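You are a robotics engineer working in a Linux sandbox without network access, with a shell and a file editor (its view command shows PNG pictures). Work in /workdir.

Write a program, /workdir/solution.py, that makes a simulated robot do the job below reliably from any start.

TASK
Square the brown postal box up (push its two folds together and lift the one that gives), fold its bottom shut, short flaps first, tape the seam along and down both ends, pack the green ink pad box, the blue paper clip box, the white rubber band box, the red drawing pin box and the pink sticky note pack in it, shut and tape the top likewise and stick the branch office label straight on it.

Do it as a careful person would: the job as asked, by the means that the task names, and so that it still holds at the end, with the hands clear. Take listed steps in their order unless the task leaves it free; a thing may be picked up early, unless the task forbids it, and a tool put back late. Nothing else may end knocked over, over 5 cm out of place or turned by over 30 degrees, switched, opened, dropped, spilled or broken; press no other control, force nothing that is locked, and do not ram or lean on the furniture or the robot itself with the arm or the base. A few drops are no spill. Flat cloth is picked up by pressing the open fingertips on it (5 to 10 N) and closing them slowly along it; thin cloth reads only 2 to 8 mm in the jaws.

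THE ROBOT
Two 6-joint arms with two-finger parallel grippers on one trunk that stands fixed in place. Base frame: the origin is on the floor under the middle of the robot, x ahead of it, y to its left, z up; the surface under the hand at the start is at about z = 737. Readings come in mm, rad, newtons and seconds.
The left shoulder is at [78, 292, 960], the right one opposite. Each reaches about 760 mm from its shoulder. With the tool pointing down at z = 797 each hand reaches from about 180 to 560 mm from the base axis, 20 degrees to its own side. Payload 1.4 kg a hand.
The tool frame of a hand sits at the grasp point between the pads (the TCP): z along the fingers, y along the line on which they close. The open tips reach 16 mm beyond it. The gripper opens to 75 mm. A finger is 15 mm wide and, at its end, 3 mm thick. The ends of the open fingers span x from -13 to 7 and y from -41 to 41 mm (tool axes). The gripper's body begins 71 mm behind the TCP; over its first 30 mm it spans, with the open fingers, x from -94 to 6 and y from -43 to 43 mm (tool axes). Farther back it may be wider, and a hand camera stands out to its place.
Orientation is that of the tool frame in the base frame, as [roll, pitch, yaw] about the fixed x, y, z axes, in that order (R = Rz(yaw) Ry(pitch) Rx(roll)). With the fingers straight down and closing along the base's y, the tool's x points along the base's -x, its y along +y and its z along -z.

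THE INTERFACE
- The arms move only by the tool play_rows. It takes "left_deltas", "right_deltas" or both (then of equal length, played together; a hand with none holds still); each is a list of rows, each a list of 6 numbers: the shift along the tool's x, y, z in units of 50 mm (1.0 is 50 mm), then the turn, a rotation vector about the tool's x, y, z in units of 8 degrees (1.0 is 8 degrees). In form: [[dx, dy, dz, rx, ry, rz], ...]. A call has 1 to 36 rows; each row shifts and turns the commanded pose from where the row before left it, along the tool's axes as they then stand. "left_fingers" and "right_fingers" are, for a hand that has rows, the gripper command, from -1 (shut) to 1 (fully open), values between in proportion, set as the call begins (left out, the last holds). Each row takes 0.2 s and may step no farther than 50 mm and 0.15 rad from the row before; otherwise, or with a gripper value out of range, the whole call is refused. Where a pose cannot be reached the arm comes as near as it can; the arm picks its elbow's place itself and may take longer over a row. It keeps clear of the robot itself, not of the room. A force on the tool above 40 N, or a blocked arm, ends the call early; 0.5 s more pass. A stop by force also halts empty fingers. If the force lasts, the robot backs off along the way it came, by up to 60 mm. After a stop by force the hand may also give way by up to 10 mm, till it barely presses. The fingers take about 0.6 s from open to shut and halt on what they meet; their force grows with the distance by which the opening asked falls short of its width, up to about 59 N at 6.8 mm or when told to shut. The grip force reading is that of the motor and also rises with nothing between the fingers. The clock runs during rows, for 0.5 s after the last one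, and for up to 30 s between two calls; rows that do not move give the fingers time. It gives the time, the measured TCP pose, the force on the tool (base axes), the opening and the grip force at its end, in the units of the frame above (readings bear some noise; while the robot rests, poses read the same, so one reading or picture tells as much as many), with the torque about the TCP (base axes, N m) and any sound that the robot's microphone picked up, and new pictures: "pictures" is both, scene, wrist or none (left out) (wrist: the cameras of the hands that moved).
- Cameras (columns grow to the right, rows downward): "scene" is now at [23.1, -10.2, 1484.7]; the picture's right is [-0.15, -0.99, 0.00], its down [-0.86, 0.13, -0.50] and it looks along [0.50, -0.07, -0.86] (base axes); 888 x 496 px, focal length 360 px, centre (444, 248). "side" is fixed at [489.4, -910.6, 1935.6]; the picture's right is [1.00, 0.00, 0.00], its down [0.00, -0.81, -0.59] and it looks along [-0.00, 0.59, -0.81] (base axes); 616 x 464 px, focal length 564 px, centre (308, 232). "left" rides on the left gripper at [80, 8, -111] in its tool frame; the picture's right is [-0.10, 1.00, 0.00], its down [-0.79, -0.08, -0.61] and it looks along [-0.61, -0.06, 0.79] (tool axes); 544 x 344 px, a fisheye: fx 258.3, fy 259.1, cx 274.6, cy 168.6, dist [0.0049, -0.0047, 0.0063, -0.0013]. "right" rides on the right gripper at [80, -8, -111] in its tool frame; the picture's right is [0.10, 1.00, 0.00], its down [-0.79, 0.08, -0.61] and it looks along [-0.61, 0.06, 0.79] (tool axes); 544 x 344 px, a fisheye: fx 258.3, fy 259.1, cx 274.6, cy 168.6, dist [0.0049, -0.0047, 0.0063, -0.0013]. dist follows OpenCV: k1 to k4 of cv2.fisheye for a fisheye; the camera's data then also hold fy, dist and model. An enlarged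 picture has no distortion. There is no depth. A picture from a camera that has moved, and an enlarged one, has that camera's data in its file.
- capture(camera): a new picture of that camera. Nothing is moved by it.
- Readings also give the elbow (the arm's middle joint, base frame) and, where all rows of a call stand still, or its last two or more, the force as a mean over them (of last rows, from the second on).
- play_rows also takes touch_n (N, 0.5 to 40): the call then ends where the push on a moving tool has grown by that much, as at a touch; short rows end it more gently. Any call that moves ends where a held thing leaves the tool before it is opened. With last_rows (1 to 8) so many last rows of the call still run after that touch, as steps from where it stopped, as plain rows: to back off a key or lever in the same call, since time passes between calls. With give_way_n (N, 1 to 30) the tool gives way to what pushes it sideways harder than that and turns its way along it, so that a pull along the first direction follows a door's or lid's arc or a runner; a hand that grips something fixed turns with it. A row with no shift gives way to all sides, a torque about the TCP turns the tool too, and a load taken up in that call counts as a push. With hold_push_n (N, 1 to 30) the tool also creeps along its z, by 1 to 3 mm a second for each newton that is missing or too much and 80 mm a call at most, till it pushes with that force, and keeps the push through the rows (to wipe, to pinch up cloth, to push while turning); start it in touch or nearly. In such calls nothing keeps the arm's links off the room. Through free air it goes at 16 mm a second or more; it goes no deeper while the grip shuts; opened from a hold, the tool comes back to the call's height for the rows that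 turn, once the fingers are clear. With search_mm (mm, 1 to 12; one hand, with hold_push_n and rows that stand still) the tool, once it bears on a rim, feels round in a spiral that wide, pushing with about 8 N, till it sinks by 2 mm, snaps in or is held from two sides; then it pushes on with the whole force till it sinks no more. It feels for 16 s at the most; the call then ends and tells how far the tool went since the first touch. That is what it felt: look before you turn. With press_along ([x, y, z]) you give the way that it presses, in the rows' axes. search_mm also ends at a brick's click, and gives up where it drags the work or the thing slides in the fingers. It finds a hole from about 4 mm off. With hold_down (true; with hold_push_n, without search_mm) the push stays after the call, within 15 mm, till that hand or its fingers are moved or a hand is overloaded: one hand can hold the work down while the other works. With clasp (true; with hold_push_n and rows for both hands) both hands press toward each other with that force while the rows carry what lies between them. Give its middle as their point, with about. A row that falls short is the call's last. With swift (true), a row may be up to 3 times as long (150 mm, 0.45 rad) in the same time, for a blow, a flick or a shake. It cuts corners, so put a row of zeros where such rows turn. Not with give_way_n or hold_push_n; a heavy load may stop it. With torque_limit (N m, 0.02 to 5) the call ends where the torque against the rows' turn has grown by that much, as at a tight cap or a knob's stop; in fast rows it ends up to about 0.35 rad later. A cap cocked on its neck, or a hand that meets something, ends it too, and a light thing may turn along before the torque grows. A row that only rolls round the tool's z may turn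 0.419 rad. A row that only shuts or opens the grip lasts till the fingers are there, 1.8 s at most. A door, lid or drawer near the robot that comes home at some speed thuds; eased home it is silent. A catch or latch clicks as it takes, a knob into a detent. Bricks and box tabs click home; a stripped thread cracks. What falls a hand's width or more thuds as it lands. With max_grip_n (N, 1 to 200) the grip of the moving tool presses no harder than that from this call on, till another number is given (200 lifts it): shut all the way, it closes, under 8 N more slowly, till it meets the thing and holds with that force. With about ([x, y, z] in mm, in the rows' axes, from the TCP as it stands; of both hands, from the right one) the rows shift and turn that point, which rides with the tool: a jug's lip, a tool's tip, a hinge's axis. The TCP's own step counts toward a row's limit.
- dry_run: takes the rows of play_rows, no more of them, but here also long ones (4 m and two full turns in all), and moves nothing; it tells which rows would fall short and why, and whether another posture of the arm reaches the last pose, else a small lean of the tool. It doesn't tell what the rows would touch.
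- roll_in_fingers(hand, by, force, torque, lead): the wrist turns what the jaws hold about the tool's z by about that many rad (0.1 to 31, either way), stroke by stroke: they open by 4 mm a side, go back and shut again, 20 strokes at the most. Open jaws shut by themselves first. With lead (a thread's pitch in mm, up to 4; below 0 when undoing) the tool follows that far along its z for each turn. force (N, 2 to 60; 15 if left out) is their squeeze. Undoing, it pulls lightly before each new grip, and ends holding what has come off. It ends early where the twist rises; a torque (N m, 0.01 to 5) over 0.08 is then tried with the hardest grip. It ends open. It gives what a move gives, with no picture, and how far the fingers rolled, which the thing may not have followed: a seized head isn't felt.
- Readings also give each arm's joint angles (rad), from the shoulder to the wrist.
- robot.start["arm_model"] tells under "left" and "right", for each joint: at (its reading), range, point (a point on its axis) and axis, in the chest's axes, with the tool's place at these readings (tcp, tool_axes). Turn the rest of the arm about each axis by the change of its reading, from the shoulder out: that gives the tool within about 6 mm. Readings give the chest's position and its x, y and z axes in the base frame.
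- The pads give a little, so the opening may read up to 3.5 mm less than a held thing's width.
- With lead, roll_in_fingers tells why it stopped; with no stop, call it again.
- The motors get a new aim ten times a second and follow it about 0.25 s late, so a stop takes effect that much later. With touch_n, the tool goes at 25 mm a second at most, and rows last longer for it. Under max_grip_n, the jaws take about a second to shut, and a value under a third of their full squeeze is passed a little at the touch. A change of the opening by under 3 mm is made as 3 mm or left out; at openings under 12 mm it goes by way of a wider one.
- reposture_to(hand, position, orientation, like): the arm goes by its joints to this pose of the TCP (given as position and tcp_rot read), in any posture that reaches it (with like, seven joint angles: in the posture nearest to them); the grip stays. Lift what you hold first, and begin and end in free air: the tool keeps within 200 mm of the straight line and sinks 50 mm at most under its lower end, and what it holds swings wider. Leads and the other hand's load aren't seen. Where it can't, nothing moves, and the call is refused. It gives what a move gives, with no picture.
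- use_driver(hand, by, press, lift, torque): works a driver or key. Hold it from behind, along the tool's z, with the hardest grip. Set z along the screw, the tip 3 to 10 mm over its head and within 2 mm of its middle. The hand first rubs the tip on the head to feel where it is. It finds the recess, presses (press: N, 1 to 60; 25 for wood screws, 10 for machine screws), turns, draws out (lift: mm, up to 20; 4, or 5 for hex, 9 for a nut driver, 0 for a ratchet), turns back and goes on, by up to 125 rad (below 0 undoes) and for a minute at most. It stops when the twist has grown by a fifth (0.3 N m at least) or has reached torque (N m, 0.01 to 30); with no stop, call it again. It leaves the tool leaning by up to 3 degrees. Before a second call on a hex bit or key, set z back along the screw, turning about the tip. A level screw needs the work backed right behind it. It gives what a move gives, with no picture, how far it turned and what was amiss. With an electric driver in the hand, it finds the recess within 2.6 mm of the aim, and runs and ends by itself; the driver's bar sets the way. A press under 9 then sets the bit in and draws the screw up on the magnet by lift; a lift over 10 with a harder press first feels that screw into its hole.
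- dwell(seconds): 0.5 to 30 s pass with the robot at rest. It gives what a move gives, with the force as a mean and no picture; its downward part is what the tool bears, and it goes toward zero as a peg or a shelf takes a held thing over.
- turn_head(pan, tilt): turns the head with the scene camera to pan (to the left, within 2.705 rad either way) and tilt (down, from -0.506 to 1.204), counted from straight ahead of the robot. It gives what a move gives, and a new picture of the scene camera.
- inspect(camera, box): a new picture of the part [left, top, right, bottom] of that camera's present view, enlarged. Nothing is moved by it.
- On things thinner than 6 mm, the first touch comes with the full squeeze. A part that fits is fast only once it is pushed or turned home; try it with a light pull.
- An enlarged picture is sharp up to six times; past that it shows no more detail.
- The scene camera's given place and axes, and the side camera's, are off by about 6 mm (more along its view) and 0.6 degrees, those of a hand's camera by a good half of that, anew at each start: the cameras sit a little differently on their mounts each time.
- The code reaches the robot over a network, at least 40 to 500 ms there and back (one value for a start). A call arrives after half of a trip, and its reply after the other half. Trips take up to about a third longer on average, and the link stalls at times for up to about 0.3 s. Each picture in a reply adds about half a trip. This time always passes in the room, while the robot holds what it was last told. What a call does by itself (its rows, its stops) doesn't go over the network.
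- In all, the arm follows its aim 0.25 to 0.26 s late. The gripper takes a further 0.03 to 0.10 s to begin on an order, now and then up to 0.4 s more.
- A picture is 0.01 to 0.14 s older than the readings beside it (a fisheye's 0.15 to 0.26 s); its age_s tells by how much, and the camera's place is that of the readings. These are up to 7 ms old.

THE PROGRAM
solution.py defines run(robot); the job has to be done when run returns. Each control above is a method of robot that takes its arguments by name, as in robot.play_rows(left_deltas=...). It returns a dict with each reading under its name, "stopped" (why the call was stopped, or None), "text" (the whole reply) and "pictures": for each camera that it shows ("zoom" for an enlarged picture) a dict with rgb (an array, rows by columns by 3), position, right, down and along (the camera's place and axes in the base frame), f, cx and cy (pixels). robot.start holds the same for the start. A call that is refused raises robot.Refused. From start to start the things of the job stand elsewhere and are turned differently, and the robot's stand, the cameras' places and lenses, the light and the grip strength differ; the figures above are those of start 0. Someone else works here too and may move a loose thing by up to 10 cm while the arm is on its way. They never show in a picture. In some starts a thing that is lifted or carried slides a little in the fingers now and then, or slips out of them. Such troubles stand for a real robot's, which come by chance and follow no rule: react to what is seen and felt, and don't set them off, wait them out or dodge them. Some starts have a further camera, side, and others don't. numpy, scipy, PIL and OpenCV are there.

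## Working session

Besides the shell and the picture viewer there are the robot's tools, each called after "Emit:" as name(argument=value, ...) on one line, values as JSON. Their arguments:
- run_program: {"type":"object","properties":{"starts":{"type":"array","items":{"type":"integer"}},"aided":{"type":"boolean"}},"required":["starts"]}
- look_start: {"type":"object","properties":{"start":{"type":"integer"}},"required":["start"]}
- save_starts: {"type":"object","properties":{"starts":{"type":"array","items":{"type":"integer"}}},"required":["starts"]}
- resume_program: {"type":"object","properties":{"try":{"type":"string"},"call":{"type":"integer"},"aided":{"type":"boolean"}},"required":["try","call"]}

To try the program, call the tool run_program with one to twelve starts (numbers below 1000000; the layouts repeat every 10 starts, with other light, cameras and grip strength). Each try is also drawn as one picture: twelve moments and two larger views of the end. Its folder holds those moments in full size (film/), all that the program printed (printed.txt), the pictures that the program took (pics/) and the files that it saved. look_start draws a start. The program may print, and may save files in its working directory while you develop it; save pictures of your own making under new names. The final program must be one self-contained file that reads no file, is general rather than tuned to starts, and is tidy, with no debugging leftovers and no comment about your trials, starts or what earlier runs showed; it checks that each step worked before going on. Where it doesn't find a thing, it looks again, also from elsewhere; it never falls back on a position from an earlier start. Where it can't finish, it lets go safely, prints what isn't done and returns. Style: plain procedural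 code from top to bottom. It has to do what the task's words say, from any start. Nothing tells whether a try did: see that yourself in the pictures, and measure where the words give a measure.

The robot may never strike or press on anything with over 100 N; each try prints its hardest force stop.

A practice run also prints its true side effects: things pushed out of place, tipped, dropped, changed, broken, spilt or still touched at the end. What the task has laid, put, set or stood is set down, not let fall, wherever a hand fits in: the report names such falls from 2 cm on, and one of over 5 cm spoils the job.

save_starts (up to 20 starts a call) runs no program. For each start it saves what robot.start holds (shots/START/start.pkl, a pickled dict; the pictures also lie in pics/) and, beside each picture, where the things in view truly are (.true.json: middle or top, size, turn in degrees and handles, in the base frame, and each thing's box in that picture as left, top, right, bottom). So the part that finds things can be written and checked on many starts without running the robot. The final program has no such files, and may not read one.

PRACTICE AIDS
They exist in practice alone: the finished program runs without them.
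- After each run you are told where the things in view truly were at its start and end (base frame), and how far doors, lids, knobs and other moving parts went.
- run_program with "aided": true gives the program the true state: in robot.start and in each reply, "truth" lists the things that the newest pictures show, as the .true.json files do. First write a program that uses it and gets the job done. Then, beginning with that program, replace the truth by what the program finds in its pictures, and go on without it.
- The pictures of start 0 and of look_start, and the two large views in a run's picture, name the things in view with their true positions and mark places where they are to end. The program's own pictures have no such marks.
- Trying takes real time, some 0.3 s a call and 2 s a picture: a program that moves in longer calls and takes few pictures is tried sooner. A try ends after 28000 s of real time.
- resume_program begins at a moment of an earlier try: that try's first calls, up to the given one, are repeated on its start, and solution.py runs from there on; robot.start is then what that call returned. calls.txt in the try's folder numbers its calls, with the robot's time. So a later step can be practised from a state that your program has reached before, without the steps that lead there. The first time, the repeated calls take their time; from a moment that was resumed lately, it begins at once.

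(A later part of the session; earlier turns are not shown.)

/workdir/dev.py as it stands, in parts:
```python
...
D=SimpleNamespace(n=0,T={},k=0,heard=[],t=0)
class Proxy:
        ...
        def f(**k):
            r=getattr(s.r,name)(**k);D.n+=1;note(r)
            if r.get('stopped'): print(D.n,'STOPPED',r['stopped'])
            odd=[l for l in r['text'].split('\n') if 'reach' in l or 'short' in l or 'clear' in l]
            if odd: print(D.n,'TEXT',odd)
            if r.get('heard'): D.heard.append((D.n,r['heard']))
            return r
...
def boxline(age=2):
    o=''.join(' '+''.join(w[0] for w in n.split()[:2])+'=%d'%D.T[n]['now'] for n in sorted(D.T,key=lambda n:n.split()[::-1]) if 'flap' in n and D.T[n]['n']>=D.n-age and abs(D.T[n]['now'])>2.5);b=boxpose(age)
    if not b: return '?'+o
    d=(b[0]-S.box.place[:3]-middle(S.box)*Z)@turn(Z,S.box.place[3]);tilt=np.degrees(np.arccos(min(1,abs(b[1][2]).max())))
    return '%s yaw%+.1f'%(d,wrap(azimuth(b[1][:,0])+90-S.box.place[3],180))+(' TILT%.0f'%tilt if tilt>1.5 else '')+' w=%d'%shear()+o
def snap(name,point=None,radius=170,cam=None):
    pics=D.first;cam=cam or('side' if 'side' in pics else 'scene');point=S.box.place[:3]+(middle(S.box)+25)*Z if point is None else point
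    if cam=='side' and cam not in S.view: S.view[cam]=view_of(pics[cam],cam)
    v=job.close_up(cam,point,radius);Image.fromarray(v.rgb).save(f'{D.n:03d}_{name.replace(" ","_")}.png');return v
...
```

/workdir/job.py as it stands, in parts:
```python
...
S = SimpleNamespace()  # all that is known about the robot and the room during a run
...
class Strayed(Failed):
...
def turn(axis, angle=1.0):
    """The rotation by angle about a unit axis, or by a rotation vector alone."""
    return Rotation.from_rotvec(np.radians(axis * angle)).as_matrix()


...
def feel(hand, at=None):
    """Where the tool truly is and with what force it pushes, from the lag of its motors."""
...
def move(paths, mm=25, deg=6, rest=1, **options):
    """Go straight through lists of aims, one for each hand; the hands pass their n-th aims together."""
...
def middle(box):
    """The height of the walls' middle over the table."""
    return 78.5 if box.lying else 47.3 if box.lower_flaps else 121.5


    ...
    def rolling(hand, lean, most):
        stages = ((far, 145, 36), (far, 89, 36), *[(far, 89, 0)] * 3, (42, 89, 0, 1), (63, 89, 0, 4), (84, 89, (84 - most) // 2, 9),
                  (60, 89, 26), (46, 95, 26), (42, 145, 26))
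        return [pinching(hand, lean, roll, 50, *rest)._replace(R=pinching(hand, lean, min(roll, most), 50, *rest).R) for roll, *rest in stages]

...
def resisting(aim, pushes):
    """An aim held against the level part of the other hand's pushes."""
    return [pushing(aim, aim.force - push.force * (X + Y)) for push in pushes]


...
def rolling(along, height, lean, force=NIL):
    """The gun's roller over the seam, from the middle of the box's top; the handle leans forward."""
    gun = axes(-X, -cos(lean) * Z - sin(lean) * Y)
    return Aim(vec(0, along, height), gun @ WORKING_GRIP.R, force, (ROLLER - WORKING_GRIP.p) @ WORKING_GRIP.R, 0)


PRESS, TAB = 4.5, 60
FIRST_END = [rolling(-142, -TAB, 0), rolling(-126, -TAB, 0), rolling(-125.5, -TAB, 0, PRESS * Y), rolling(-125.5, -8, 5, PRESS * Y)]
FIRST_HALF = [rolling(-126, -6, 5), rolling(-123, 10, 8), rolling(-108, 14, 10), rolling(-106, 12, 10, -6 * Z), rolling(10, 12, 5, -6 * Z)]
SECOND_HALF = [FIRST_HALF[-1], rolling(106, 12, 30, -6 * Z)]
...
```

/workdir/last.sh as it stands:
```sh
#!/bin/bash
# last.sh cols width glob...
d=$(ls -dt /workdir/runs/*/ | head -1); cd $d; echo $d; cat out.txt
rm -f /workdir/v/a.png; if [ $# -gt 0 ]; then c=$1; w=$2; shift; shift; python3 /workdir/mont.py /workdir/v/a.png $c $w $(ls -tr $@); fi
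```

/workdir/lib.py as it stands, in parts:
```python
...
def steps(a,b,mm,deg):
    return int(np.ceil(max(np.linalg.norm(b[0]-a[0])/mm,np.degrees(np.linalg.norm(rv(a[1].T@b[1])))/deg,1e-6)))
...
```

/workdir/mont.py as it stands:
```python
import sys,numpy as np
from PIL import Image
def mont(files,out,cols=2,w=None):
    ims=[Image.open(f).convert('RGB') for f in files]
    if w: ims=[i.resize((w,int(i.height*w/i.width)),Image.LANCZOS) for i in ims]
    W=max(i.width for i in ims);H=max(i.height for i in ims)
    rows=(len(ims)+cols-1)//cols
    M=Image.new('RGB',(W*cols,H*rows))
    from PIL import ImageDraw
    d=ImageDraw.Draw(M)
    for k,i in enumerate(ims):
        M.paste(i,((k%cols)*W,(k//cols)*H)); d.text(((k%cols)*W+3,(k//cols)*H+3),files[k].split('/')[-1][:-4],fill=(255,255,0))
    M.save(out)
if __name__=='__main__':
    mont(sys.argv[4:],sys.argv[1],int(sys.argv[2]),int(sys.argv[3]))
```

```bash
cd /workdir && cat dev.py full.py; ls runs | tail -12; sed -n '/== 7/,$p' runs/098_start12/out.txt | cut -c1-220 | head -60
```

```text
"""dev harness: runs job.STEPS with truth logging, state pickles (auto resume) and hooks from exp.py"""
import sys,os,glob,pickle,contextlib,traceback,shutil,time,copy
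import job
from job import *
from PIL import Image
np.set_printoptions(precision=1,suppress=True,linewidth=220)
D=SimpleNamespace(n=0,T={},k=0,heard=[],t=0)
class Proxy:
    def __init__(s,r): s.r=r;s.start=r.start;s.Refused=r.Refused
    def __getattr__(s,name):
        def f(**k):
            r=getattr(s.r,name)(**k);D.n+=1;note(r)
            if r.get('stopped'): print(D.n,'STOPPED',r['stopped'])
            odd=[l for l in r['text'].split('\n') if 'reach' in l or 'short' in l or 'clear' in l]
            if odd: print(D.n,'TEXT',odd)
            if r.get('heard'): D.heard.append((D.n,r['heard']))
            return r
        return f
def note(r):
    if 'time_s' in r: D.t=r['time_s'];D.m=D.n
    for t in r.get('truth',[]) or []: D.T[t['name'].replace('brown postal box ','')]=dict(t,n=D.n)
def save(i):
    pickle.dump((vars(D),{k:v for k,v in vars(S).items() if k!='robot' and (k!='views' or i==1)},i),open(f'state_{i:02d}_{D.n}_t{D.t}.pkl','wb'))
def main(robot):
    import exp
    P=Proxy(robot);first=0;t=robot.start.get('time_s',1)
    if t>0:
        fs=[f for f in glob.glob('/workdir/runs/*/state_*_t*.pkl') if abs(float(f.split('_t')[-1][:-4])-t)<.06]
        for f in sorted(fs,key=os.path.getmtime)[::-1]:
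            d,s,first=pickle.load(open(f,'rb'))
            if 'left_position' not in robot.start or norm(vec(*s['reply']['left_position'])-robot.start['left_position'])<3: break
        vars(D).update(d);D.n=getattr(D,'m',D.n-1);S.box_seen=None;S.heard='';S.rubbing=None;vars(S).update(s);S.robot=P;D.k=0;print('resumed',f)
    else: note(robot.start);D.first=robot.start['pictures'];job.begin(P)
    steps=exp.setup(list(job.STEPS))
    for i,(name,fn,*a) in enumerate(steps):
        if i<first: continue
        if i>first: save(i)
        print(f'== {i} {fn.__name__} call {getattr(D,"m",D.n)} t {D.t}')
        if not job.carried_out(name,fn,*a): return print('GAVE UP')
    save(len(steps));print('== end call',D.m,'t',D.t)
def run(robot):
    shutil.copy('/workdir/exp.py','exp.txt');shutil.copy('/workdir/job.py','job.txt')
    with open('out.txt','w',buffering=1) as f, contextlib.redirect_stdout(f):
        try: main(robot)
        except SystemError: print('ENOUGH Error')
        except Exception: print(D.n,D.t,''.join(traceback.format_exc().splitlines(True)[7:])[-400:])
        if D.heard: print('heard',*[f"{n}:{str(h).replace(', ','').replace('rip','r')}" for n,h in D.heard][-20:])
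PARTS={'brown postal box':('centre',(0,0,-76.7)),'back wall':('centre',(0,0,76.7)),'right wall':('centre',(111.7,0,0)),'left wall':('centre',(-111.7,0,0))}
for _e,_s in (('bottom',-1),('top',1)):
    PARTS.update({f'front {_e} flap':('pivot',(0,45.5*_s,-76.7)),f'back {_e} flap':('pivot',(0,45.5*_s,76.7)),f'right {_e} flap':('pivot',(111.7,41.5*_s,0)),f'left {_e} flap':('pivot',(-111.7,41.5*_s,0))})
def boxpose(age=2):
    k=[n for n in PARTS if n in D.T and D.T[n]['n']>=D.n-age and PARTS[n][0] in D.T[n]]
    if len(k)<3: return None
    th=shear();a=np.array([PARTS[n][1] for n in k],float);b=np.array([D.T[n][PARTS[n][0]] for n in k])
    h=np.clip(a[:,2]+75,0,150);e=a[:,0]-np.clip(a[:,0],-110,110);a[:,0]+=h*cos(th)+e*(sin(th)-1);a[:,2]+=h*(sin(th)-1)-e*cos(th)
    R=Rotation.align_vectors(b-b.mean(0),a-a.mean(0))[0].as_matrix()
    return b.mean(0)-R@a.mean(0),R
def shear():
    c=[(D.T[n]['n'],180-D.T[n]['now'] if n=='back wall' else D.T[n]['now']) for n in('back wall','left wall','right wall') if n in D.T];return max(c)[1] if c else 90
def boxline(age=2):
    o=''.join(' '+''.join(w[0] for w in n.split()[:2])+'=%d'%D.T[n]['now'] for n in sorted(D.T,key=lambda n:n.split()[::-1]) if 'flap' in n and D.T[n]['n']>=D.n-age and abs(D.T[n]['now'])>2.5);b=boxpose(age)
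    if not b: return '?'+o
    d=(b[0]-S.box.place[:3]-middle(S.box)*Z)@turn(Z,S.box.place[3]);tilt=np.degrees(np.arccos(min(1,abs(b[1][2]).max())))
    return '%s yaw%+.1f'%(d,wrap(azimuth(b[1][:,0])+90-S.box.place[3],180))+(' TILT%.0f'%tilt if tilt>1.5 else '')+' w=%d'%shear()+o
def snap(name,point=None,radius=170,cam=None):
    pics=D.first;cam=cam or('side' if 'side' in pics else 'scene');point=S.box.place[:3]+(middle(S.box)+25)*Z if point is None else point
    if cam=='side' and cam not in S.view: S.view[cam]=view_of(pics[cam],cam)
    v=job.close_up(cam,point,radius);Image.fromarray(v.rgb).save(f'{D.n:03d}_{name.replace(" ","_")}.png');return v
def goods():
    b=boxpose(9)
    if b: print('  goods',*[f"{g.name[:2]}{((D.T[g.name]['centre']-b[0])@turn(Z,S.box.place[3])+vec(0,0,47.3)).round().astype(int)}" for g in GOODS if norm(D.T[g.name]['centre']-b[0])<130])
def trace(name):
    if not D.trace: return
    snap(name);print(D.n,name,boxline(0),'|',*[f'{h[0]}{(feel(h).p-S.arm[h].aim.p).round().astype(int)}F{feel(h).force.round().astype(int)}' for h in HANDS if norm(S.arm[h].aim.force)>0],roller() if S.arm['right'].load else '')
def troubled():
    D.k+=1;print(D.n,'  in',*[f.name for f in traceback.extract_tb(sys.exc_info()[2])[1:]]);trace('trouble')
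    if D.k>getattr(D,'patience',3): raise SystemError('enough')
job.troubled=troubled;job.trace=trace;D.trace=True
_fit_box=job.fit_box
def fit_box(views,*a):
    before=copy.deepcopy(S.box);r=_fit_box(views,*a)
    if hasattr(S,'robot'):
        print(D.n,'   true',boxline());pickle.dump((views,a,before,S.table,copy.deepcopy(D.T),D.n),open(f'fit_{D.n:03d}.pkl','wb'))
    return r
job.fit_box=fit_box
job.Slot.__new__.__defaults__=(0,)
def roller():
    g=D.T.get('red tape gun');b=boxpose(0)
    if not g or g['n']<D.n or not b: return ''
    ax=b[1][:,2]*np.sign(b[1][:,2]@level(S.box.place[3]));c=(g['centre']-b[0])@ax;h=(g['handles'][0]-b[0])@ax
    return 'roller x %.0f tilt %d'%(c+(c-h)*1.5,g['tilt'])
from dev import *
def setup(steps):
    D.patience=4;f=steps[16]
    def crease_top(): goods();f[1](*f[2:])
    steps[16]=(f[0],crease_top)
    return steps
094_start6
095_start6
096_start6
097_start3
098_start10
098_start11
098_start12
098_start14
098_start15
098_start17
098_start18
098_start19
== 7 turn_for_taping call 126 t 336.3
   box [401  94   7  89  52  39  87  94] moved [0 0 0] q 0.26  129    true [10.1 -5.7 -0.6] yaw-0.4 w=88 bb=38 fb=52 lb=88 rb=87
   span -1.6   span -4.7   span -5.4   span -4.2134 carried [21.8 -6.   3.6] yaw+25.9 TILT2 w=88 fb=54 lb=88 rb=87 | l[-5 -3 -3]F[ 6 -8  1] r[1 9 7]F[-6  7  0] 
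   box [415  95  33  89  52  39  87  94] moved [1 3 3] q 0.29  137    true [ 5.7 -9.6 -0.6] yaw-0.6 w=88 bb=38 fb=52 lb=88 rb=87
   box [415  96  34  89  52  39  87  94] moved [0 0 0] q 0.29  140    true [ 5.5 -9.7 -0.6] yaw-0.8 w=88 bb=38 fb=52 lb=88 rb=87
   span -1.3   span -3.3   span -4.2   span 0.8145 carried [ 21.8 -33.5  21.4] yaw+69.3 TILT29 w=88 bb=38 fb=52 lb=88 rb=87 | l[-45 -19 -25]F[ 2 -7  2] r[37 10 63]F[-6  2 -2] 
   box [442  88  80  89  52  39  87  94] moved [ 6 -4  6] q 0.24  148    true [ -4.3 -10.7  -0.7] yaw-0.5 w=89 bb=38 fb=51 lb=87 rb=86
== 8 tape_seam call 147 t 390.1
   find tape  [ 510.4 -131.   729.3   14.4] m 0.48 q 0.26
   stays [ 1.2 -0.3  1.  -1. ] q 0.34
   find branc [ 571.9 -292.1  731.8   38.7] m 0.78 q 0.48
   gun gap 21.8
   box [442  88  80  89  52  38  87  94] moved [0 0 0] q 0.25  165    true [ -4.1 -10.8  -0.6] yaw-0.5 w=89 bb=38 fb=51 lb=87 rb=86
   find tape  [ 429.4 -218.1  729.9   74.7] m 0.57 q 0.27
   stays [-2.2 -2.3 -2.7 -0.8] q 0.25
   find tape  [ 430.1 -218.2  732.5   74.8] m 0.59 q 0.27
   stays [-3.1 -1.5 -3.  -0.5] q 0.24
   find branc [ 572.2 -291.4  731.8   38.9] m 0.83 q 0.56
   gun gap 21.8
   line up [-2.8 -1.5 -0.5 -1. ] [-4.2  0.1  0.6  0.3] q 0.22
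180 held [ -7.4 -11.8  -0.6] yaw-0.6 w=89 bb=82 fb=90 lb=90 rb=90 | l[-3 12 -3]F[  1  -1 -24] roller x 9 tilt 90
183 half [-11.6  -6.4   3.6] yaw-0.7 TILT3 w=89 bb=86 fb=90 lb=90 rb=90 | l[-11   9  -4]F[  4  -1 -27] r[121 -53  -9]F[-10   3   0] roller x -39 tilt 92
189 taped [ 41.6 157.3  -0.6] yaw-19.5 w=90 bb=41 fb=47 lb=86 rb=87 | l[ -5   6 -14]F[ -1   0 -17] roller x -38 tilt 92
   box [470 158 105  89  52  44  87  94] moved [28 70 26] q -0.02 OTHER 199    true [-53.2 134.4  -3. ] yaw-52.3 TILT3 w=89 bb=47 fb=44 lb=86 rb=86
   box [302  38  30  89  46  34  87  94] moved [-140  -50  -50] q 0.03 OTHER 201    true [-53.2 134.4  -3. ] yaw-52.3 TILT3 w=89 bb=47 fb=44 lb=86 rb=86
   box [289  65  28  90  84  89  90  90] moved [-153  -23  -52] q 0.16  203    true [ 7.8 -9.3 -3. ] yaw-0.5 TILT3 w=89 bb=47 fb=44 lb=86 rb=86
Trouble with taping the bottom: the tape does not hold the seam from end to end.
203   in tape_seam
204 trouble [ 7.8 -9.4 -2.9] yaw-0.5 TILT3 w=89 bb=47 fb=44 lb=86 rb=86 | 
   box [287  65  28  90  76  82  90  90] moved [-1  0  0] q 0.15  208    true [  8.8 -10.   -2.9] yaw-0.8 TILT3 w=89 bb=47 fb=44 lb=86 rb=86
   ease -10
Trouble with taping the bottom: the arms have no room or reach for the next move.
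208   in tape_seam bring_box next_stage feasible
209 trouble [  8.8 -10.   -2.9] yaw-0.8 TILT3 w=89 bb=47 fb=44 lb=86 rb=86 | 
   box [288  64  28  90  70  83  90  90] moved [0 0 0] q 0.15  213    true [ 8.6 -9.6 -2.9] yaw-1.0 TILT3 w=89 bb=47 fb=44 lb=86 rb=86
   ease -10
Trouble with taping the bottom: the arms have no room or reach for the next move.
213   in tape_seam bring_box next_stage feasible
214 trouble [ 8.6 -9.6 -2.9] yaw-1.0 TILT3 w=89 bb=47 fb=44 lb=86 rb=86 | 
   box [288  64  28  90  74  82  90  90] moved [0 0 0] q 0.15  218    true [ 8.7 -9.1 -2.9] yaw-0.9 TILT3 w=89 bb=47 fb=44 lb=86 rb=86
   ease -9
Trouble with taping the bottom: the arms have no room or reach for the next move.
218   in tape_seam bring_box next_stage feasible
219 trouble [ 8.7 -9.1 -2.9] yaw-0.9 TILT3 w=89 bb=47 fb=44 lb=86 rb=86 | 
GAVE UP
heard 181:r 182:r 184:rsnap
```

```bash
cd /workdir && for s in 11 14 19 10 18; do echo "--- $s"; grep -E "line up|held|half|taped|tape \[" runs/098_start$s/out.txt | cut -c1-200 | head -14; tail -1 runs/098_start$s/out.txt | cut -c1-200; done; ls runs/098_start12/*.png; python3 mont.py v/a.png 3 520 runs/098_start12/180_held.png runs/098_start12/183_half.png runs/098_start12/189_taped.png runs/098_start19/*_held.png runs/098_start19/*_half.png runs/098_start19/*_taped.png
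```

```text
--- 11
175 held [ 6.3 -4.   1.7] yaw+0.5 w=90 bb=13 fb=90 lb=90 rb=90 | r[ 2 -1  0]F[  0   0 -12] 
   line up [ 2.8 -3.8 -0.9 -1.1] [-5.   0.6 -2.1  0.5] q 0.26
245 held [-2.7 -6.6  1.5] yaw+0.3 w=90 bb=86 fb=90 lb=90 rb=90 | l[ 6  7 -3]F[ -1  -1 -21] roller x 5 tilt 90
248 half [-5.7 -6.2  1.5] yaw+0.3 w=90 bb=90 fb=90 lb=90 rb=90 | l[ 4  4 -4]F[ -2   0 -20] r[ 96 -88 -31]F[-8  5  0] roller x -43 tilt 90
254 taped [  2.4 221.8  17. ] yaw-6.8 TILT13 w=92 bb=46 fb=50 rb=88 | l[ -58   28 -104]F[-2  0 -1] roller x 4 tilt 94
   line up [ 0.6  0.7  0.8 -0.2] [  9.9  -1.8  -4.9 -12.9] q 0.08
302 held [ 2.2 -6.2  1.6] yaw+0.4 w=89 bb=90 fb=90 lb=90 rb=90 | l[ 0 -4 -5]F[  0   1 -21] roller x 14 tilt 93
305 half [ 2.3 -2.1  4.3] yaw+0.0 TILT2 w=89 bb=90 fb=90 lb=90 rb=90 | l[-5 -1 -4]F[  1   0 -22] r[103 -78 -15]F[-7  6 -2] roller x -35 tilt 94
311 taped [ 88.8 275.6   1.7] yaw+3.7 w=87 fb=90 rb=89 | l[ -62   44 -116]F[1 1 0] roller x -87 tilt 96
heard 246:r 249:snap 303:r 304:r 306:rsnap
--- 14
177 held [-0.7 -0.7  1.2] yaw+0.3 w=88 bb=11 fb=90 lb=90 rb=90 | r[ 1  7 -1]F[-1 -2 -8] 
   line up [-0.3 -2.5  0.6 -2. ] [ 1.2 -1.2 -4.9  0.8] q 0.11
234 held [-1.4 17.3  1.2] yaw-3.0 w=89 bb=90 fb=90 lb=90 rb=90 | l[-4  3 -3]F[  2  -1 -24] roller x -18 tilt 82
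237 half [-2.  19.2  3.1] yaw-3.2 w=89 bb=90 fb=90 lb=90 rb=90 | l[-7  5 -2]F[  3  -2 -25] r[ 79 -83 -43]F[-9  3  1] roller x -48 tilt 87
243 taped [ 99.4 250.9  -0.8] yaw-46.0 TILT2 w=87 bb=61 fb=52 rb=89 bt=-3 | l[-37   1 -42]F[  1   0 -13] roller x 39 tilt 90
ENOUGH Error
--- 19
106 held [-6.4  7.   3.3] yaw+0.9 w=88 bb=15 fb=90 lb=90 rb=90 | r[ 3 -3 -1]F[ -1   0 -10] 
   line up [-4.2 -1.2  0.3  0.6] [-7.1  1.1 -1.3 -0.6] q 0.17
155 held [-2.5  7.9  3.3] yaw+0.5 w=89 bb=89 fb=90 lb=90 rb=90 | l[-3  8 -2]F[  1  -2 -24] roller x 5 tilt 91
158 half [-2.6 18.4 11.8] yaw+0.6 TILT5 w=89 bb=90 fb=90 lb=90 rb=90 | l[-15  16  -2]F[  4  -4 -27] r[ 81 -85   2]F[-6  7 -2] roller x -35 tilt 92
164 taped [ 23.9 245.2   9.5] yaw+2.7 TILT4 w=92 bb=89 fb=89 rb=89 | l[ -50   63 -126]F[ 0  0 -1] roller x -48 tilt 95
heard 156:r 157:r 159:snap
--- 10
105 held [-7.2 -2.   1. ] yaw+0.4 w=88 bb=16 fb=90 lb=90 rb=90 | r[1 0 0]F[  0   0 -10] 
   line up [-1.3 -2.9  0.5  0.1] [-3.7  1.3 -2.9 -0.2] q 0.17
151 held [-8.8  2.2  1. ] yaw-0.3 w=89 bb=87 fb=90 lb=90 rb=90 | l[ 1  7 -4]F[  0  -1 -22] roller x 5 tilt 90
154 half [-11.2   1.9   1. ] yaw-0.3 w=89 bb=90 fb=90 lb=90 rb=90 | l[-1  4 -5]F[ -1   0 -21] r[13 -4  2]F[-1  0 -5] roller x 7 tilt 90
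160 taped [-3.7  2.   0.9] yaw-0.2 w=89 bb=90 fb=90 lb=90 rb=90 | l[-17  -8   4]F[  1   1 -21] roller x -1 tilt 90
   tape [0 0 1] 1.0 1.3   tape [0 1 0] 1.0 1.5== 9 overturn call 171 t 456.5
410 held [-4.6 -2.9  1.1] yaw-0.3 w=89 bb=90 bt=90 ft=16 lt=90 rt=90 | l[ 5 -2 -2]F[  0   0 -10] 
   line up [-0.9 -0.5  0.7  0.6] [-4.5  1.7 -4.5 -0.5] q 0.12
450 held [-5.9  1.5  1.1] yaw-0.3 w=89 fb=90 lb=89 bt=90 ft=89 lt=90 | l[ 0  3 -3]F[  0   0 -22] roller x -4 tilt 89
453 half [-6.   1.4  1. ] yaw-0.2 w=89 fb=90 lb=89 bt=90 ft=90 lt=90 | l[ 0  3 -3]F[  0   0 -21] r[ 6 -4 -3]F[-2 -1 -3] roller x -2 tilt 90
459 taped [-6.   1.4  1.1] yaw-0.2 w=89 fb=90 lb=89 bt=90 ft=90 lt=90 rt=90 | l[-13  -7   4]F[  1   0 -21] roller x 1 tilt 91
   line up [ 2.9 -3.6 -0.3  0.3] [-0.5  4.5 -3.5  0.2] q 0.14
488 held [-5.3  1.   1. ] yaw-0.4 w=89 fb=90 lb=89 bt=90 ft=90 lt=90 | l[-16  10  -5]F[  4  -4 -28] roller x -4 tilt 90
491 half [-5.3  1.   1. ] yaw-0.4 w=89 fb=90 lb=89 bt=90 ft=90 lt=90 | l[-16  10  -5]F[  4  -4 -28] r[ 3 -3 -5]F[-3 -2 -1] roller x -7 tilt 89
heard 152:r 153:rrr 158:rrrr 159:snap 451:rsnapr 452:rrrr 457:rrrsnapr 458:rsnap 489:rsnapr 490:rrrr 495:rr 496:rsnap
--- 18
105 held [-2.7  1.5 -0.5] yaw+0.5 w=88 bb=12 fb=90 lb=90 rb=90 | r[ 1 -3 -1]F[  0   1 -11] 
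   line up [-4.  -1.9  1.   0.1] [-3.3  2.3  2.7  0.5] q 0.21
154 held [-3.5  0.8 -0.4] yaw+0.2 w=88 bb=83 fb=90 lb=90 rb=90 | l[ 4 14 -3]F[  0  -2 -22] roller x 5 tilt 89
157 half [-9.2  0.9 -0.5] yaw+0.2 w=88 bb=90 fb=90 lb=90 rb=90 | l[ 1  9 -5]F[ -1   0 -21] r[ 6 -6  0]F[ 0  1 -5] roller x 4 tilt 90
163 taped [ 0.4  0.8 -0.4] yaw+0.4 w=88 bb=90 fb=90 lb=90 rb=90 bt=3 | l[-11  -4   4]F[  0   0 -22] roller x -3 tilt 91
   tape [0 0 1] 1.0 1.2   tape [0 0 1] 1.0 1.2   tape [0 1 0] 1.0 1.5== 9 overturn call 173 t 497.6
364 held [-2.9  1.2 -0.3] yaw+1.2 w=88 bb=90 bt=90 ft=13 lt=90 rt=90 | r[ 3 -4  0]F[  0   1 -11] 
388 STOPPED stopped in row 5 (right hand): the held thing left the tool; the commanded pose is now the measured one
   line up [ 0.3 -1.   1.   0. ] [-2.8 -0.1 -0.5  0.4] q 0.16
406 held [-0.1  0.6 -0.3] yaw+0.2 w=88 fb=90 lb=89 bt=90 ft=84 lt=90 | l[ 5 13 -3]F[  0  -2 -23] roller x -2 tilt 89
409 half [-0.1  0.6 -0.3] yaw+0.2 w=88 fb=90 lb=89 bt=90 ft=90 lt=90 | l[ 4 14 -4]F[  0  -2 -24] r[ 9 -6  2]F[-1  0 -5] roller x 1 tilt 91
415 taped [-0.1  0.6 -0.2] yaw+0.1 w=88 fb=90 lb=89 bt=90 ft=90 lt=89 rt=89 | l[-9 -2  3]F[  1  -1 -21] roller x 1 tilt 91
   line up [ 0.2 -0.9  1.   0.1] [ 2.   2.1 -0.8  0.1] q 0.15
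447 held [ 0.1  0.7 -0.3] yaw+0.3 w=88 fb=90 lb=89 bt=90 ft=90 lt=89 | l[-13  17  -6]F[  4  -5 -28] roller x -0 tilt 90
heard 161:rrrr 162:snap 407:rsnapr 408:rrr 410:r 413:rrrrrsnapr 414:snap 448:rsnapr 449:rrr 451:r 454:rrrrsnapr 455:snap 488:rsnapr 489:rrr 494:rrrsnapr 495:snap 530:rsnapr 531:rr 536:rrrrrsnapr 537:s
runs/098_start12/045_35.png
runs/098_start12/047_80.png
runs/098_start12/049_98.png
runs/098_start12/051_alone.png
runs/098_start12/053_over.png
runs/098_start12/063_raised.png
runs/098_start12/076_push.png
runs/098_start12/090_push.png
runs/098_start12/099_short.png
runs/098_start12/103_rolled.png
runs/098_start12/111_near.png
runs/098_start12/121_held.png
runs/098_start12/124_far.png
runs/098_start12/134_carried.png
runs/098_start12/145_carried.png
runs/098_start12/180_held.png
runs/098_start12/183_half.png
runs/098_start12/189_taped.png
runs/098_start12/204_trouble.png
runs/098_start12/209_trouble.png
runs/098_start12/214_trouble.png
runs/098_start12/219_trouble.png
runs/098_start12/film.png
```

View /workdir/v/a.png

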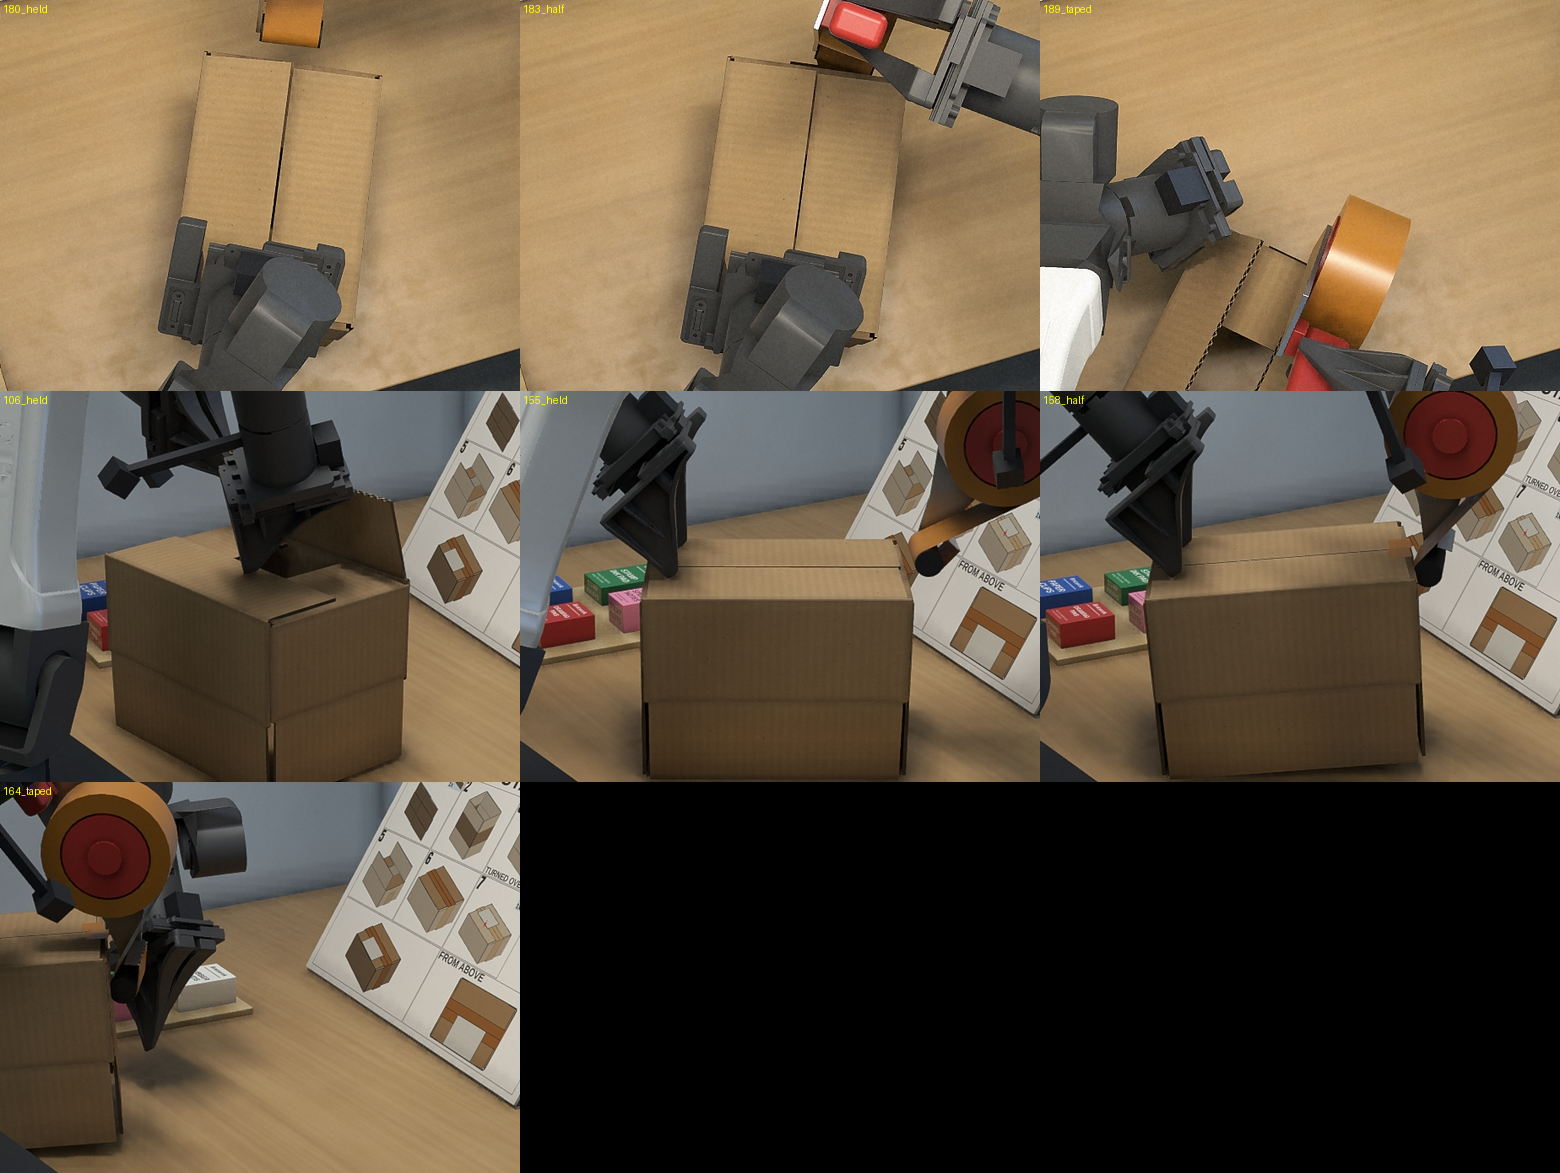

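```bash
cd /workdir && grep -n "def resisting" -A8 src/*.py | cut -c1-200; cat src/90_main.py; cat l.sh s.sh ed
```

```text
src/64_fold.py:102:def resisting(aim, pushes):
src/64_fold.py-103-    """An aim held against the level part of the other hand's pushes."""
src/64_fold.py-104-    return [pushing(aim, aim.force - push.force * (X + Y)) for push in pushes]
src/64_fold.py-105-
src/64_fold.py-106-
src/64_fold.py-107-def astray(*hands):
src/64_fold.py-108-    """How far the hands are from their aims at the most."""
src/64_fold.py-109-    return max(norm(feel(hand).p - S.arm[hand].aim.p) for hand in hands)
src/64_fold.py-110-
# ---------------------------------------------------------------- the job

PLATFORM, MAST = (-36, 0, 400, 850, 0, 850), (-10, 0, 90, 90, 0, 1500)


def begin(robot):
    S.robot, S.reply, S.scene_error = robot, robot.start, NO_ERROR
    S.arm = {hand: SimpleNamespace(error=USUAL_ERROR, load=None, gap=gap(hand), heading=np.zeros(6),
                                   sent=Aim(*read_pose(hand), at=NIL)) for hand in HANDS}
    for hand in HANDS:
        take_over(hand)
    S.view = {camera: view_of(robot.start["pictures"][camera], camera) for camera in HANDS + ("scene",)}
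    S.table = 825  # until the table has been seen, keep well above it and short of its far half
    S.solids = {"robot": solids_of([PLATFORM, MAST], np.zeros(4)),
                "card": solids_of([(750, 0, 400, 900, 0, 1020)], np.zeros(4))}
    S.place, S.box_seen, S.heard, S.rubbing = {}, None, "", None


def let_go():
    """After a mishap, take the hands off the box, and put back what they still hold."""
    for hand in HANDS:
        arm, now = S.arm[hand], shifted(feel(hand, NIL), NIL)
        if arm.load and gap(hand) < 10:
            if arm.load.thing is not LABEL:
                S.place[arm.load.thing.name] = np.r_[now.p[:2], S.table, 0]
            arm.load = None
        way = [opened(now, 0 if arm.load else min(75, gap(hand) + 12))]
        while len(way) < 14 and clearance({hand: cover(hand, joints_for(hand, way[-1:])[0])})[0] < 15:
            steps = [shifted(way[-1], 15 * unit(Z - back * now.R[:, 2])) for back in ((2,) if len(way) < 3 else (0, 0.7, 2))]
            way.append(easiest((rate({hand: [step]}, S.solids.keys() - {"robot"}, step) for step in steps), enough=2).choice)
        move({hand: way[:1] + list(itertools.takewhile(lambda aim: joints_for(hand, [aim])[1][0] > 0, way[1:]))}, mm=12)
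    for hand in HANDS:
        if S.arm[hand].load:
            put_back(hand)


def stand_up():
    if S.box.lying:
        carry(place_for(azimuth(S.home), (), 90).choice if S.box.lower_flaps else place_for(azimuth(S.home), FOLDING, 90).choice, 90)
    if S.box.lying:
        raise Failed("the box still lies on its side")


def turn_for_taping():
    bring_box(azimuth(S.home) + 55, plan_taping)


def overturn():
    if not S.box.lower_flaps:
        bring_box(azimuth(S.home) + 20, lambda box: plan_overturning(box, box.place))
        carry(place_for(S.box.place[3], (), 180).choice, 180)
    stand_up()
    if not S.box.lower_flaps:
        raise Failed("the box still stands bottom up")


def set_for_packing():
    S.packing = packing_order()
    bring_box(azimuth(S.home), plan_all_packing)


def shutting(end):
    return [(f"creasing the right {end} flap", crease_short_flap, "right", "left"),
            (f"creasing the left {end} flap", crease_short_flap, "left", "right"),
            (f"folding the near {end} flap", fold_near_flap),
            (f"folding the far {end} flap", fold_far_flap),
            (f"turning the box for taping its {end}", turn_for_taping),
            (f"taping the {end}", tape_seam)]


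STEPS = [("looking round", survey),
         ("squaring the box up", square_up),
         ("standing it bottom up", stand_up),
         *shutting("bottom"),
         ("turning the box over", overturn),
         ("setting it for packing", set_for_packing),
         *[(f"packing thing {index + 1} of {len(GOODS)}", pack_next) for index in range(len(GOODS))],
         *shutting("top"),
         ("putting the tape gun back", put_gun_home),
         ("sticking the label on", stick_label)]
ATTEMPTS = 4


def recover(name, mishap):
    """Tell of a mishap and get the hands clear."""
    print(f"Trouble with {name}: {mishap}.")
    troubled()  # DEV
    for _ in range(3):
        try:
            return let_go()
        except (Failed, S.robot.Refused) as further:
            print(f"Trouble with letting go: {further}.")


def carried_out(name, step, *arguments):
    """Try a step until it has worked. Tells whether it did."""
    for _ in range(ATTEMPTS):
        try:
            step(*arguments)
            return True
        except (Failed, S.robot.Refused) as mishap:
            recover(name, mishap)
    return False


def run(robot):
    begin(robot)
    undone, stuck = [], False
    for name, step, *arguments in STEPS:
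        if stuck or not carried_out(name, step, *arguments):
            undone.append(name)
            stuck = stuck or step is not put_gun_home
    carried_out("taking the hands away", travel, {hand: resting(hand) for hand in HANDS})
    print("Not done: " + "; ".join(undone) + "." if undone else "The parcel is packed, taped and labelled.")
#!/bin/bash
/workdir/last.sh ${1:-6} ${2:-250} '[0-9]*.png' | sed 's/ [bflr]b=[89][09]//g;s/array//g;s/  */ /g;s/ w=90//' | grep -v 'moved \[ *-\?[0-6] *-\?[0-6] *-\?[0-3]\] q 0.[234]\|find.*q 0.[345]\|stays.*q 0.[345]\|^resumed' | cut -c1-150
#!/bin/bash
# s.sh n [context]: troubles of the last n runs
for d in $(ls -d /workdir/runs/*/ | sort -V | tail -${1:-1}); do echo "#### $(basename $d) $(grep '^== ' $d/out.txt | awk '{printf "%s:%s ", $2, ($2=="end"?$4:$5)}')"
grep -B${2:-1} 'Trouble\|TEXT\|   in \|goods\|GAVE\|Error\|tape \[\|label \|^heard' $d/out.txt | grep -v '^--\|STOPPED\|raise \|~~' | sed 's/ [bflr]b=[89][09]//g;s/array//g;s/  */ /g;s/ w=90//;s/Trouble with/!!/;s/; the commanded pose.*//' | cut -c1-170; done
#!/bin/bash
# ed: python edit script on stdin, then build and lint
cd /workdir; (echo "from sub import *"; cat) > /tmp/e.py; PYTHONPATH=/workdir python3 /tmp/e.py && python3 build.py && python3 lint.py
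```

```bash
cd /workdir && cat > exp.py <<'EOF'
from dev import *
job.FIRST_END[:] = [rolling(-142, -55, 0), rolling(-126, -55, 0), rolling(-125.5, -55, 0, PRESS * Y), rolling(-125.5, -4, 5, PRESS * Y)]
job.FIRST_HALF[:] = [rolling(-126, -2, 5), rolling(-124, 16, 8), rolling(-114, 24, 10), rolling(-96, 20, 10), rolling(-94, 12, 10), rolling(-92, 12, 10, -6 * Z), rolling(10, 12, 5, -6 * Z)]
job.SECOND_HALF[0]=job.FIRST_HALF[-1]
def roll_along(stroke, hold):
    S.heard = ""
    for a in stroke:
        h=S.heard
        move({"right": [a], "left": resisting(hold, [a])}, mm=7, deg=4)
        R=turn(Z,S.box.place[3]);top=S.box.place[:3]+(middle(S.box)+47.3)*Z
        snap('w',a.p,70,'scene');f=feel('right')
        print(D.n,((a.p-top)@R).round(),'lag',((f.p-a.p)@R).round(),'F',(f.force@R).round(),'L',((feel('left').p-hold.p)@R).round(),boxline(0)[:60],S.heard[len(h):])
    return S.heard
job.roll_along=roll_along
def setup(steps):
    D.patience=0
    return steps[:9]
EOF
```

```text
(no output)
```

Emit:
resume_program(try="098_start19", call=123, aided=true)

```text
start 19: the program ran to its end; ended at 557 s after 88 calls; force stops 0; side effects: none; picture: runs/099_start19/film.png
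truly, at the start (base frame, mm): green ink pad box middle [562.0, 263.0, 749.0], turned -100.0 degrees; brown postal box inside top [446.0, -40.0, 808.0], turned -94.0 degrees; blue paper clip box middle [453.0, 282.0, 751.0], turned -100.0 degrees; white rubber band box middle [614.0, 163.0, 753.0], turned -100.0 degrees; red drawing pin box middle [434.0, 194.0, 752.0], turned -100.0 degrees; pink sticky note pack middle [521.0, 179.0, 754.0], turned -100.0 degrees; branch office label middle [451.0, -566.0, 805.0], turned -80.0 degrees; brown postal box back bottom flap middle [393.0, -187.0, 741.0], turned to 0.0 degrees (shut 90.0, open 0.0); brown postal box left bottom flap middle [408.0, -3.0, 738.0], turned to 0.0 degrees (shut 90.0, open 0.0); brown postal box right bottom flap middle [394.0, -222.0, 734.0], turned to -0.0 degrees (shut 90.0, open 0.0); brown postal box front bottom flap middle [402.0, -37.0, 732.0], turned to 0.0 degrees (shut 90.0, open 0.0); brown postal box back wall middle [476.0, -192.0, 741.0], turned to 178.0 degrees (shut 90.0, open 0.0); brown postal box left wall middle [488.0, -8.0, 738.0], turned to 2.0 degrees (shut 90.0, open 0.0); brown postal box right wall middle [474.0, -228.0, 734.0], turned to 2.0 degrees (shut 90.0, open 0.0); goods board middle [533.0, 223.0, 734.0], turned -100.0 degrees; brown postal box back top flap middle [560.0, -198.0, 741.0], turned to 0.0 degrees (shut 90.0, open 0.0)
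truly, at the end (base frame, mm): brown postal box middle [428.0, -178.0, 851.0], turned -36.0 degrees; green ink pad box middle [562.0, 263.0, 749.0], turned -100.0 degrees; brown postal box inside top [473.0, -116.0, 891.0], turned -36.0 degrees; blue paper clip box middle [453.0, 282.0, 751.0], turned -100.0 degrees; white rubber band box middle [614.0, 163.0, 753.0], turned -100.0 degrees; red drawing pin box middle [434.0, 194.0, 752.0], turned -100.0 degrees; pink sticky note pack middle [521.0, 179.0, 754.0], turned -100.0 degrees; branch office label middle [451.0, -566.0, 805.0], turned -80.0 degrees; brown postal box front bottom flap middle [450.0, -147.0, 897.0], turned to 90.3 degrees (shut 90.0, open 0.0); brown postal box right bottom flap middle [534.0, -159.0, 893.0], turned to 90.0 degrees (shut 90.0, open 0.0); brown postal box left bottom flap middle [414.0, -73.0, 893.0], turned to 90.0 degrees (shut 90.0, open 0.0); brown postal box left wall middle [383.0, -50.0, 851.0], turned to 89.2 degrees (shut 90.0, open 0.0); brown postal box back bottom flap middle [497.0, -85.0, 897.0], turned to 90.3 degrees (shut 90.0, open 0.0); brown postal box right wall middle [564.0, -182.0, 851.0], turned to 89.2 degrees (shut 90.0, open 0.0); brown postal box back wall middle [520.0, -55.0, 851.0], turned to 90.8 degrees (shut 90.0, open 0.0); brown postal box left top flap middle [383.0, -50.0, 772.0], turned to -0.0 degrees (shut 90.0, open 0.0)
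truly, parts that move: brown postal box back bottom flap turns from 90 (shut) to 0 (open) degrees: 0 at the start, -12.5 to 90.3 on the way, 90.3 at the end; brown postal box left bottom flap turns from 90 (shut) to 0 (open) degrees: 0 at the start, 0 to 109.5 on the way, 90 at the end; brown postal box right bottom flap turns from 90 (shut) to 0 (open) degrees: -0 at the start, -0 to 114.9 on the way, 90 at the end; brown postal box front bottom flap turns from 90 (shut) to 0 (open) degrees: 0 at the start, -1.3 to 90.3 on the way, 90.3 at the end; brown postal box back wall turns from 90 (shut) to 0 (open) degrees: 178 at the start, 45 to 178 on the way, 90.8 at the end; brown postal box left wall turns from 90 (shut) to 0 (open) degrees: 2 at the start, 2 to 135 on the way, 89.2 at the end; brown postal box right wall turns from 90 (shut) to 0 (open) degrees: 2 at the start, 2 to 135 on the way, 89.2 at the end; brown postal box back top flap turns from 90 (shut) to 0 (open) degrees: 0 at the start, -3.1 to 2.5 on the way, 2.4 at the end
```

```bash
cd /workdir && ./l.sh 6 260
```

```text
/workdir/runs/099_start19/
== 8 tape_seam call 123 t 375.3
 find tape [ 451.7 -402.6 725.4 -11.5] m 0.56 q 0.27
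 gun gap 21.7
 find tape [ 363.7 -476. 726.5 38.8] m 0.53 q 0.21
 gun gap 21.7
 line up [-5.1 -2. -0.3 0.2] [-5.5 1.7 -1.2 -0.4] q 0.17
153 held [-3.8 7.2 3.3] yaw+0.6 w=89 bb=88 | l[-2 7 -2]F[ 1 -1 -23] roller x 7 tilt 91
155 [ -4. -139. -55.] lag [-0. 4. 2.] F [ 0. -0. 0.] L [ 3. 5. -2.] [-4.5 7.1 3.3] yaw+0.5 w=89 
157 [ -4. -123. -55.] lag [-1. -1. -6.] F [0. 0. 0.] L [ 3. 5. -2.] [-4.5 7.1 3.3] yaw+0.5 w=89 
159 [ -4. -123. -55.] lag [-1. -4. -5.] F [0. 5. 1.] L [ 3. 6. -3.] [-4.5 7.1 3.3] yaw+0.5 w=89 
161 [ -4. -123. -4.] lag [-2. -3. -7.] F [ 1. 5. -1.] L [ 3. 6. -3.] [-4.6 7. 3.3] yaw+0.4 w=89 rip
163 [ -4. -123. -2.] lag [-2. -1. -7.] F [ 0. 0. -1.] L [ 2. 5. -2.] [-4.7 6.9 3.3] yaw+0.4 w=89 
165 [ -4. -121. 16.] lag [ 0. -1. -0.] F [ 1. -0. -2.] L [ 2. 5. -2.] [-4.8 6.8 3.3] yaw+0.5 w=89 
167 [ -4. -111. 24.] lag [ 2. -1. 2.] F [ 1. -0. -2.] L [ 2. 5. -2.] [-4.9 6.8 3.3] yaw+0.5 w=89 
169 [ -4. -93. 20.] lag [-3. 3. -4.] F [ 1. -0. 0.] L [ 2. 5. -2.] [-4.9 6.8 3.3] yaw+0.5 w=89 
171 [ -4. -91. 12.] lag [ 2. -5. 3.] F [ 1. -0. -2.] L [ 2. 5. -2.] [-5. 7. 3.3] yaw+0.6 w=89 
173 [ -4. -89. 12.] lag [ 2. -8. 4.] F [ 0. 0. -7.] L [ 2. 5. -3.] [-5. 7.1 3.3] yaw+0.6 w=89 rip
175 [-5. 13. 12.] lag [ 3. -16. 5.] F [-0. 1. -5.] L [ 2. 5. -3.] [-5. 7. 3.2] yaw+0.6 w=89 rip, rip, rip
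176 half [-5. 7. 3.2] yaw+0.6 w=89 | l[-3 5 -3]F[ 0 0 -22] r[14 -7 5]F[-1 0 -5] roller x 3 tilt 92
181 [-5. 13. 12.] lag [ 3. -11. 5.] F [-0. 1. -6.] L [-3. -2. 3.] [-0.9 7.2 3.3] yaw+0.5 w=89 
183 [ -5. 109. 12.] lag [0. 0. 4.] F [-2. 1. -4.] L [-3. -2. 3.] [0.1 7. 3.3] yaw+0.6 w=89 rip, rip
185 [ -5. 111. 14.] lag [ 2. 10. -4.] F [-0. -1. 1.] L [-3. -2. 3.] [0.1 7. 3.3] yaw+0.6 w=89 
187 [ -5. 126. 10.] lag [-1. 4. -8.] F [-1. 0. 1.] L [-3. -2. 3.] [0.1 7. 3.3] yaw+0.6 w=89 
189 [ -5. 130. -6.] lag [-0. 1. -6.] F [-2. 1. 2.] L [-3. -2. 3.] [0.1 7. 3.3] yaw+0.6 w=89 
191 [ -5. 128. -8.] lag [ 1. 2. -2.] F [-0. -5. 0.] L [-11. 13. 3.] [0.1 7. 3.3] yaw+0.6 w=89 rip
193 [ -5. 128. -60.] lag [ 1. 3. -2.] F [ 0. -6. -1.] L [-14. 18. 4.] [0.3 6.9 3.3] yaw+0.6 w=89 rip
195 [ -5. 133. -60.] lag [11. -0. 16.] F [ 5. -7. -6.] L [-14. 18. 4.] [3.8 6.9 3.3] yaw+0.5 w=89 snap
197 [ -5. 138. -60.] lag [ 3. -1. 7.] F [ 1. -1. -2.] L [-11. 8. 6.] [3.8 6.9 3.3] yaw+0.5 w=89 
199 [ -5. 183. -35.] lag [ 1. -1. -0.] F [-3. 1. 2.] L [-11. 6. 6.] [3.8 6.9 3.3] yaw+0.5 w=89 
200 taped [3.8 6.9 3.3] yaw+0.5 w=89 | l[-12 -5 6]F[ 1 0 -21] roller x -9 tilt 91
 tape [0 0 1] 1.0 1.3 tape [0 1 0] 1.0 1.3== end call 211 t 556.5
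heard 160:r 172:r 174:rrr 182:rr 190:r 192:r 194:snap
```

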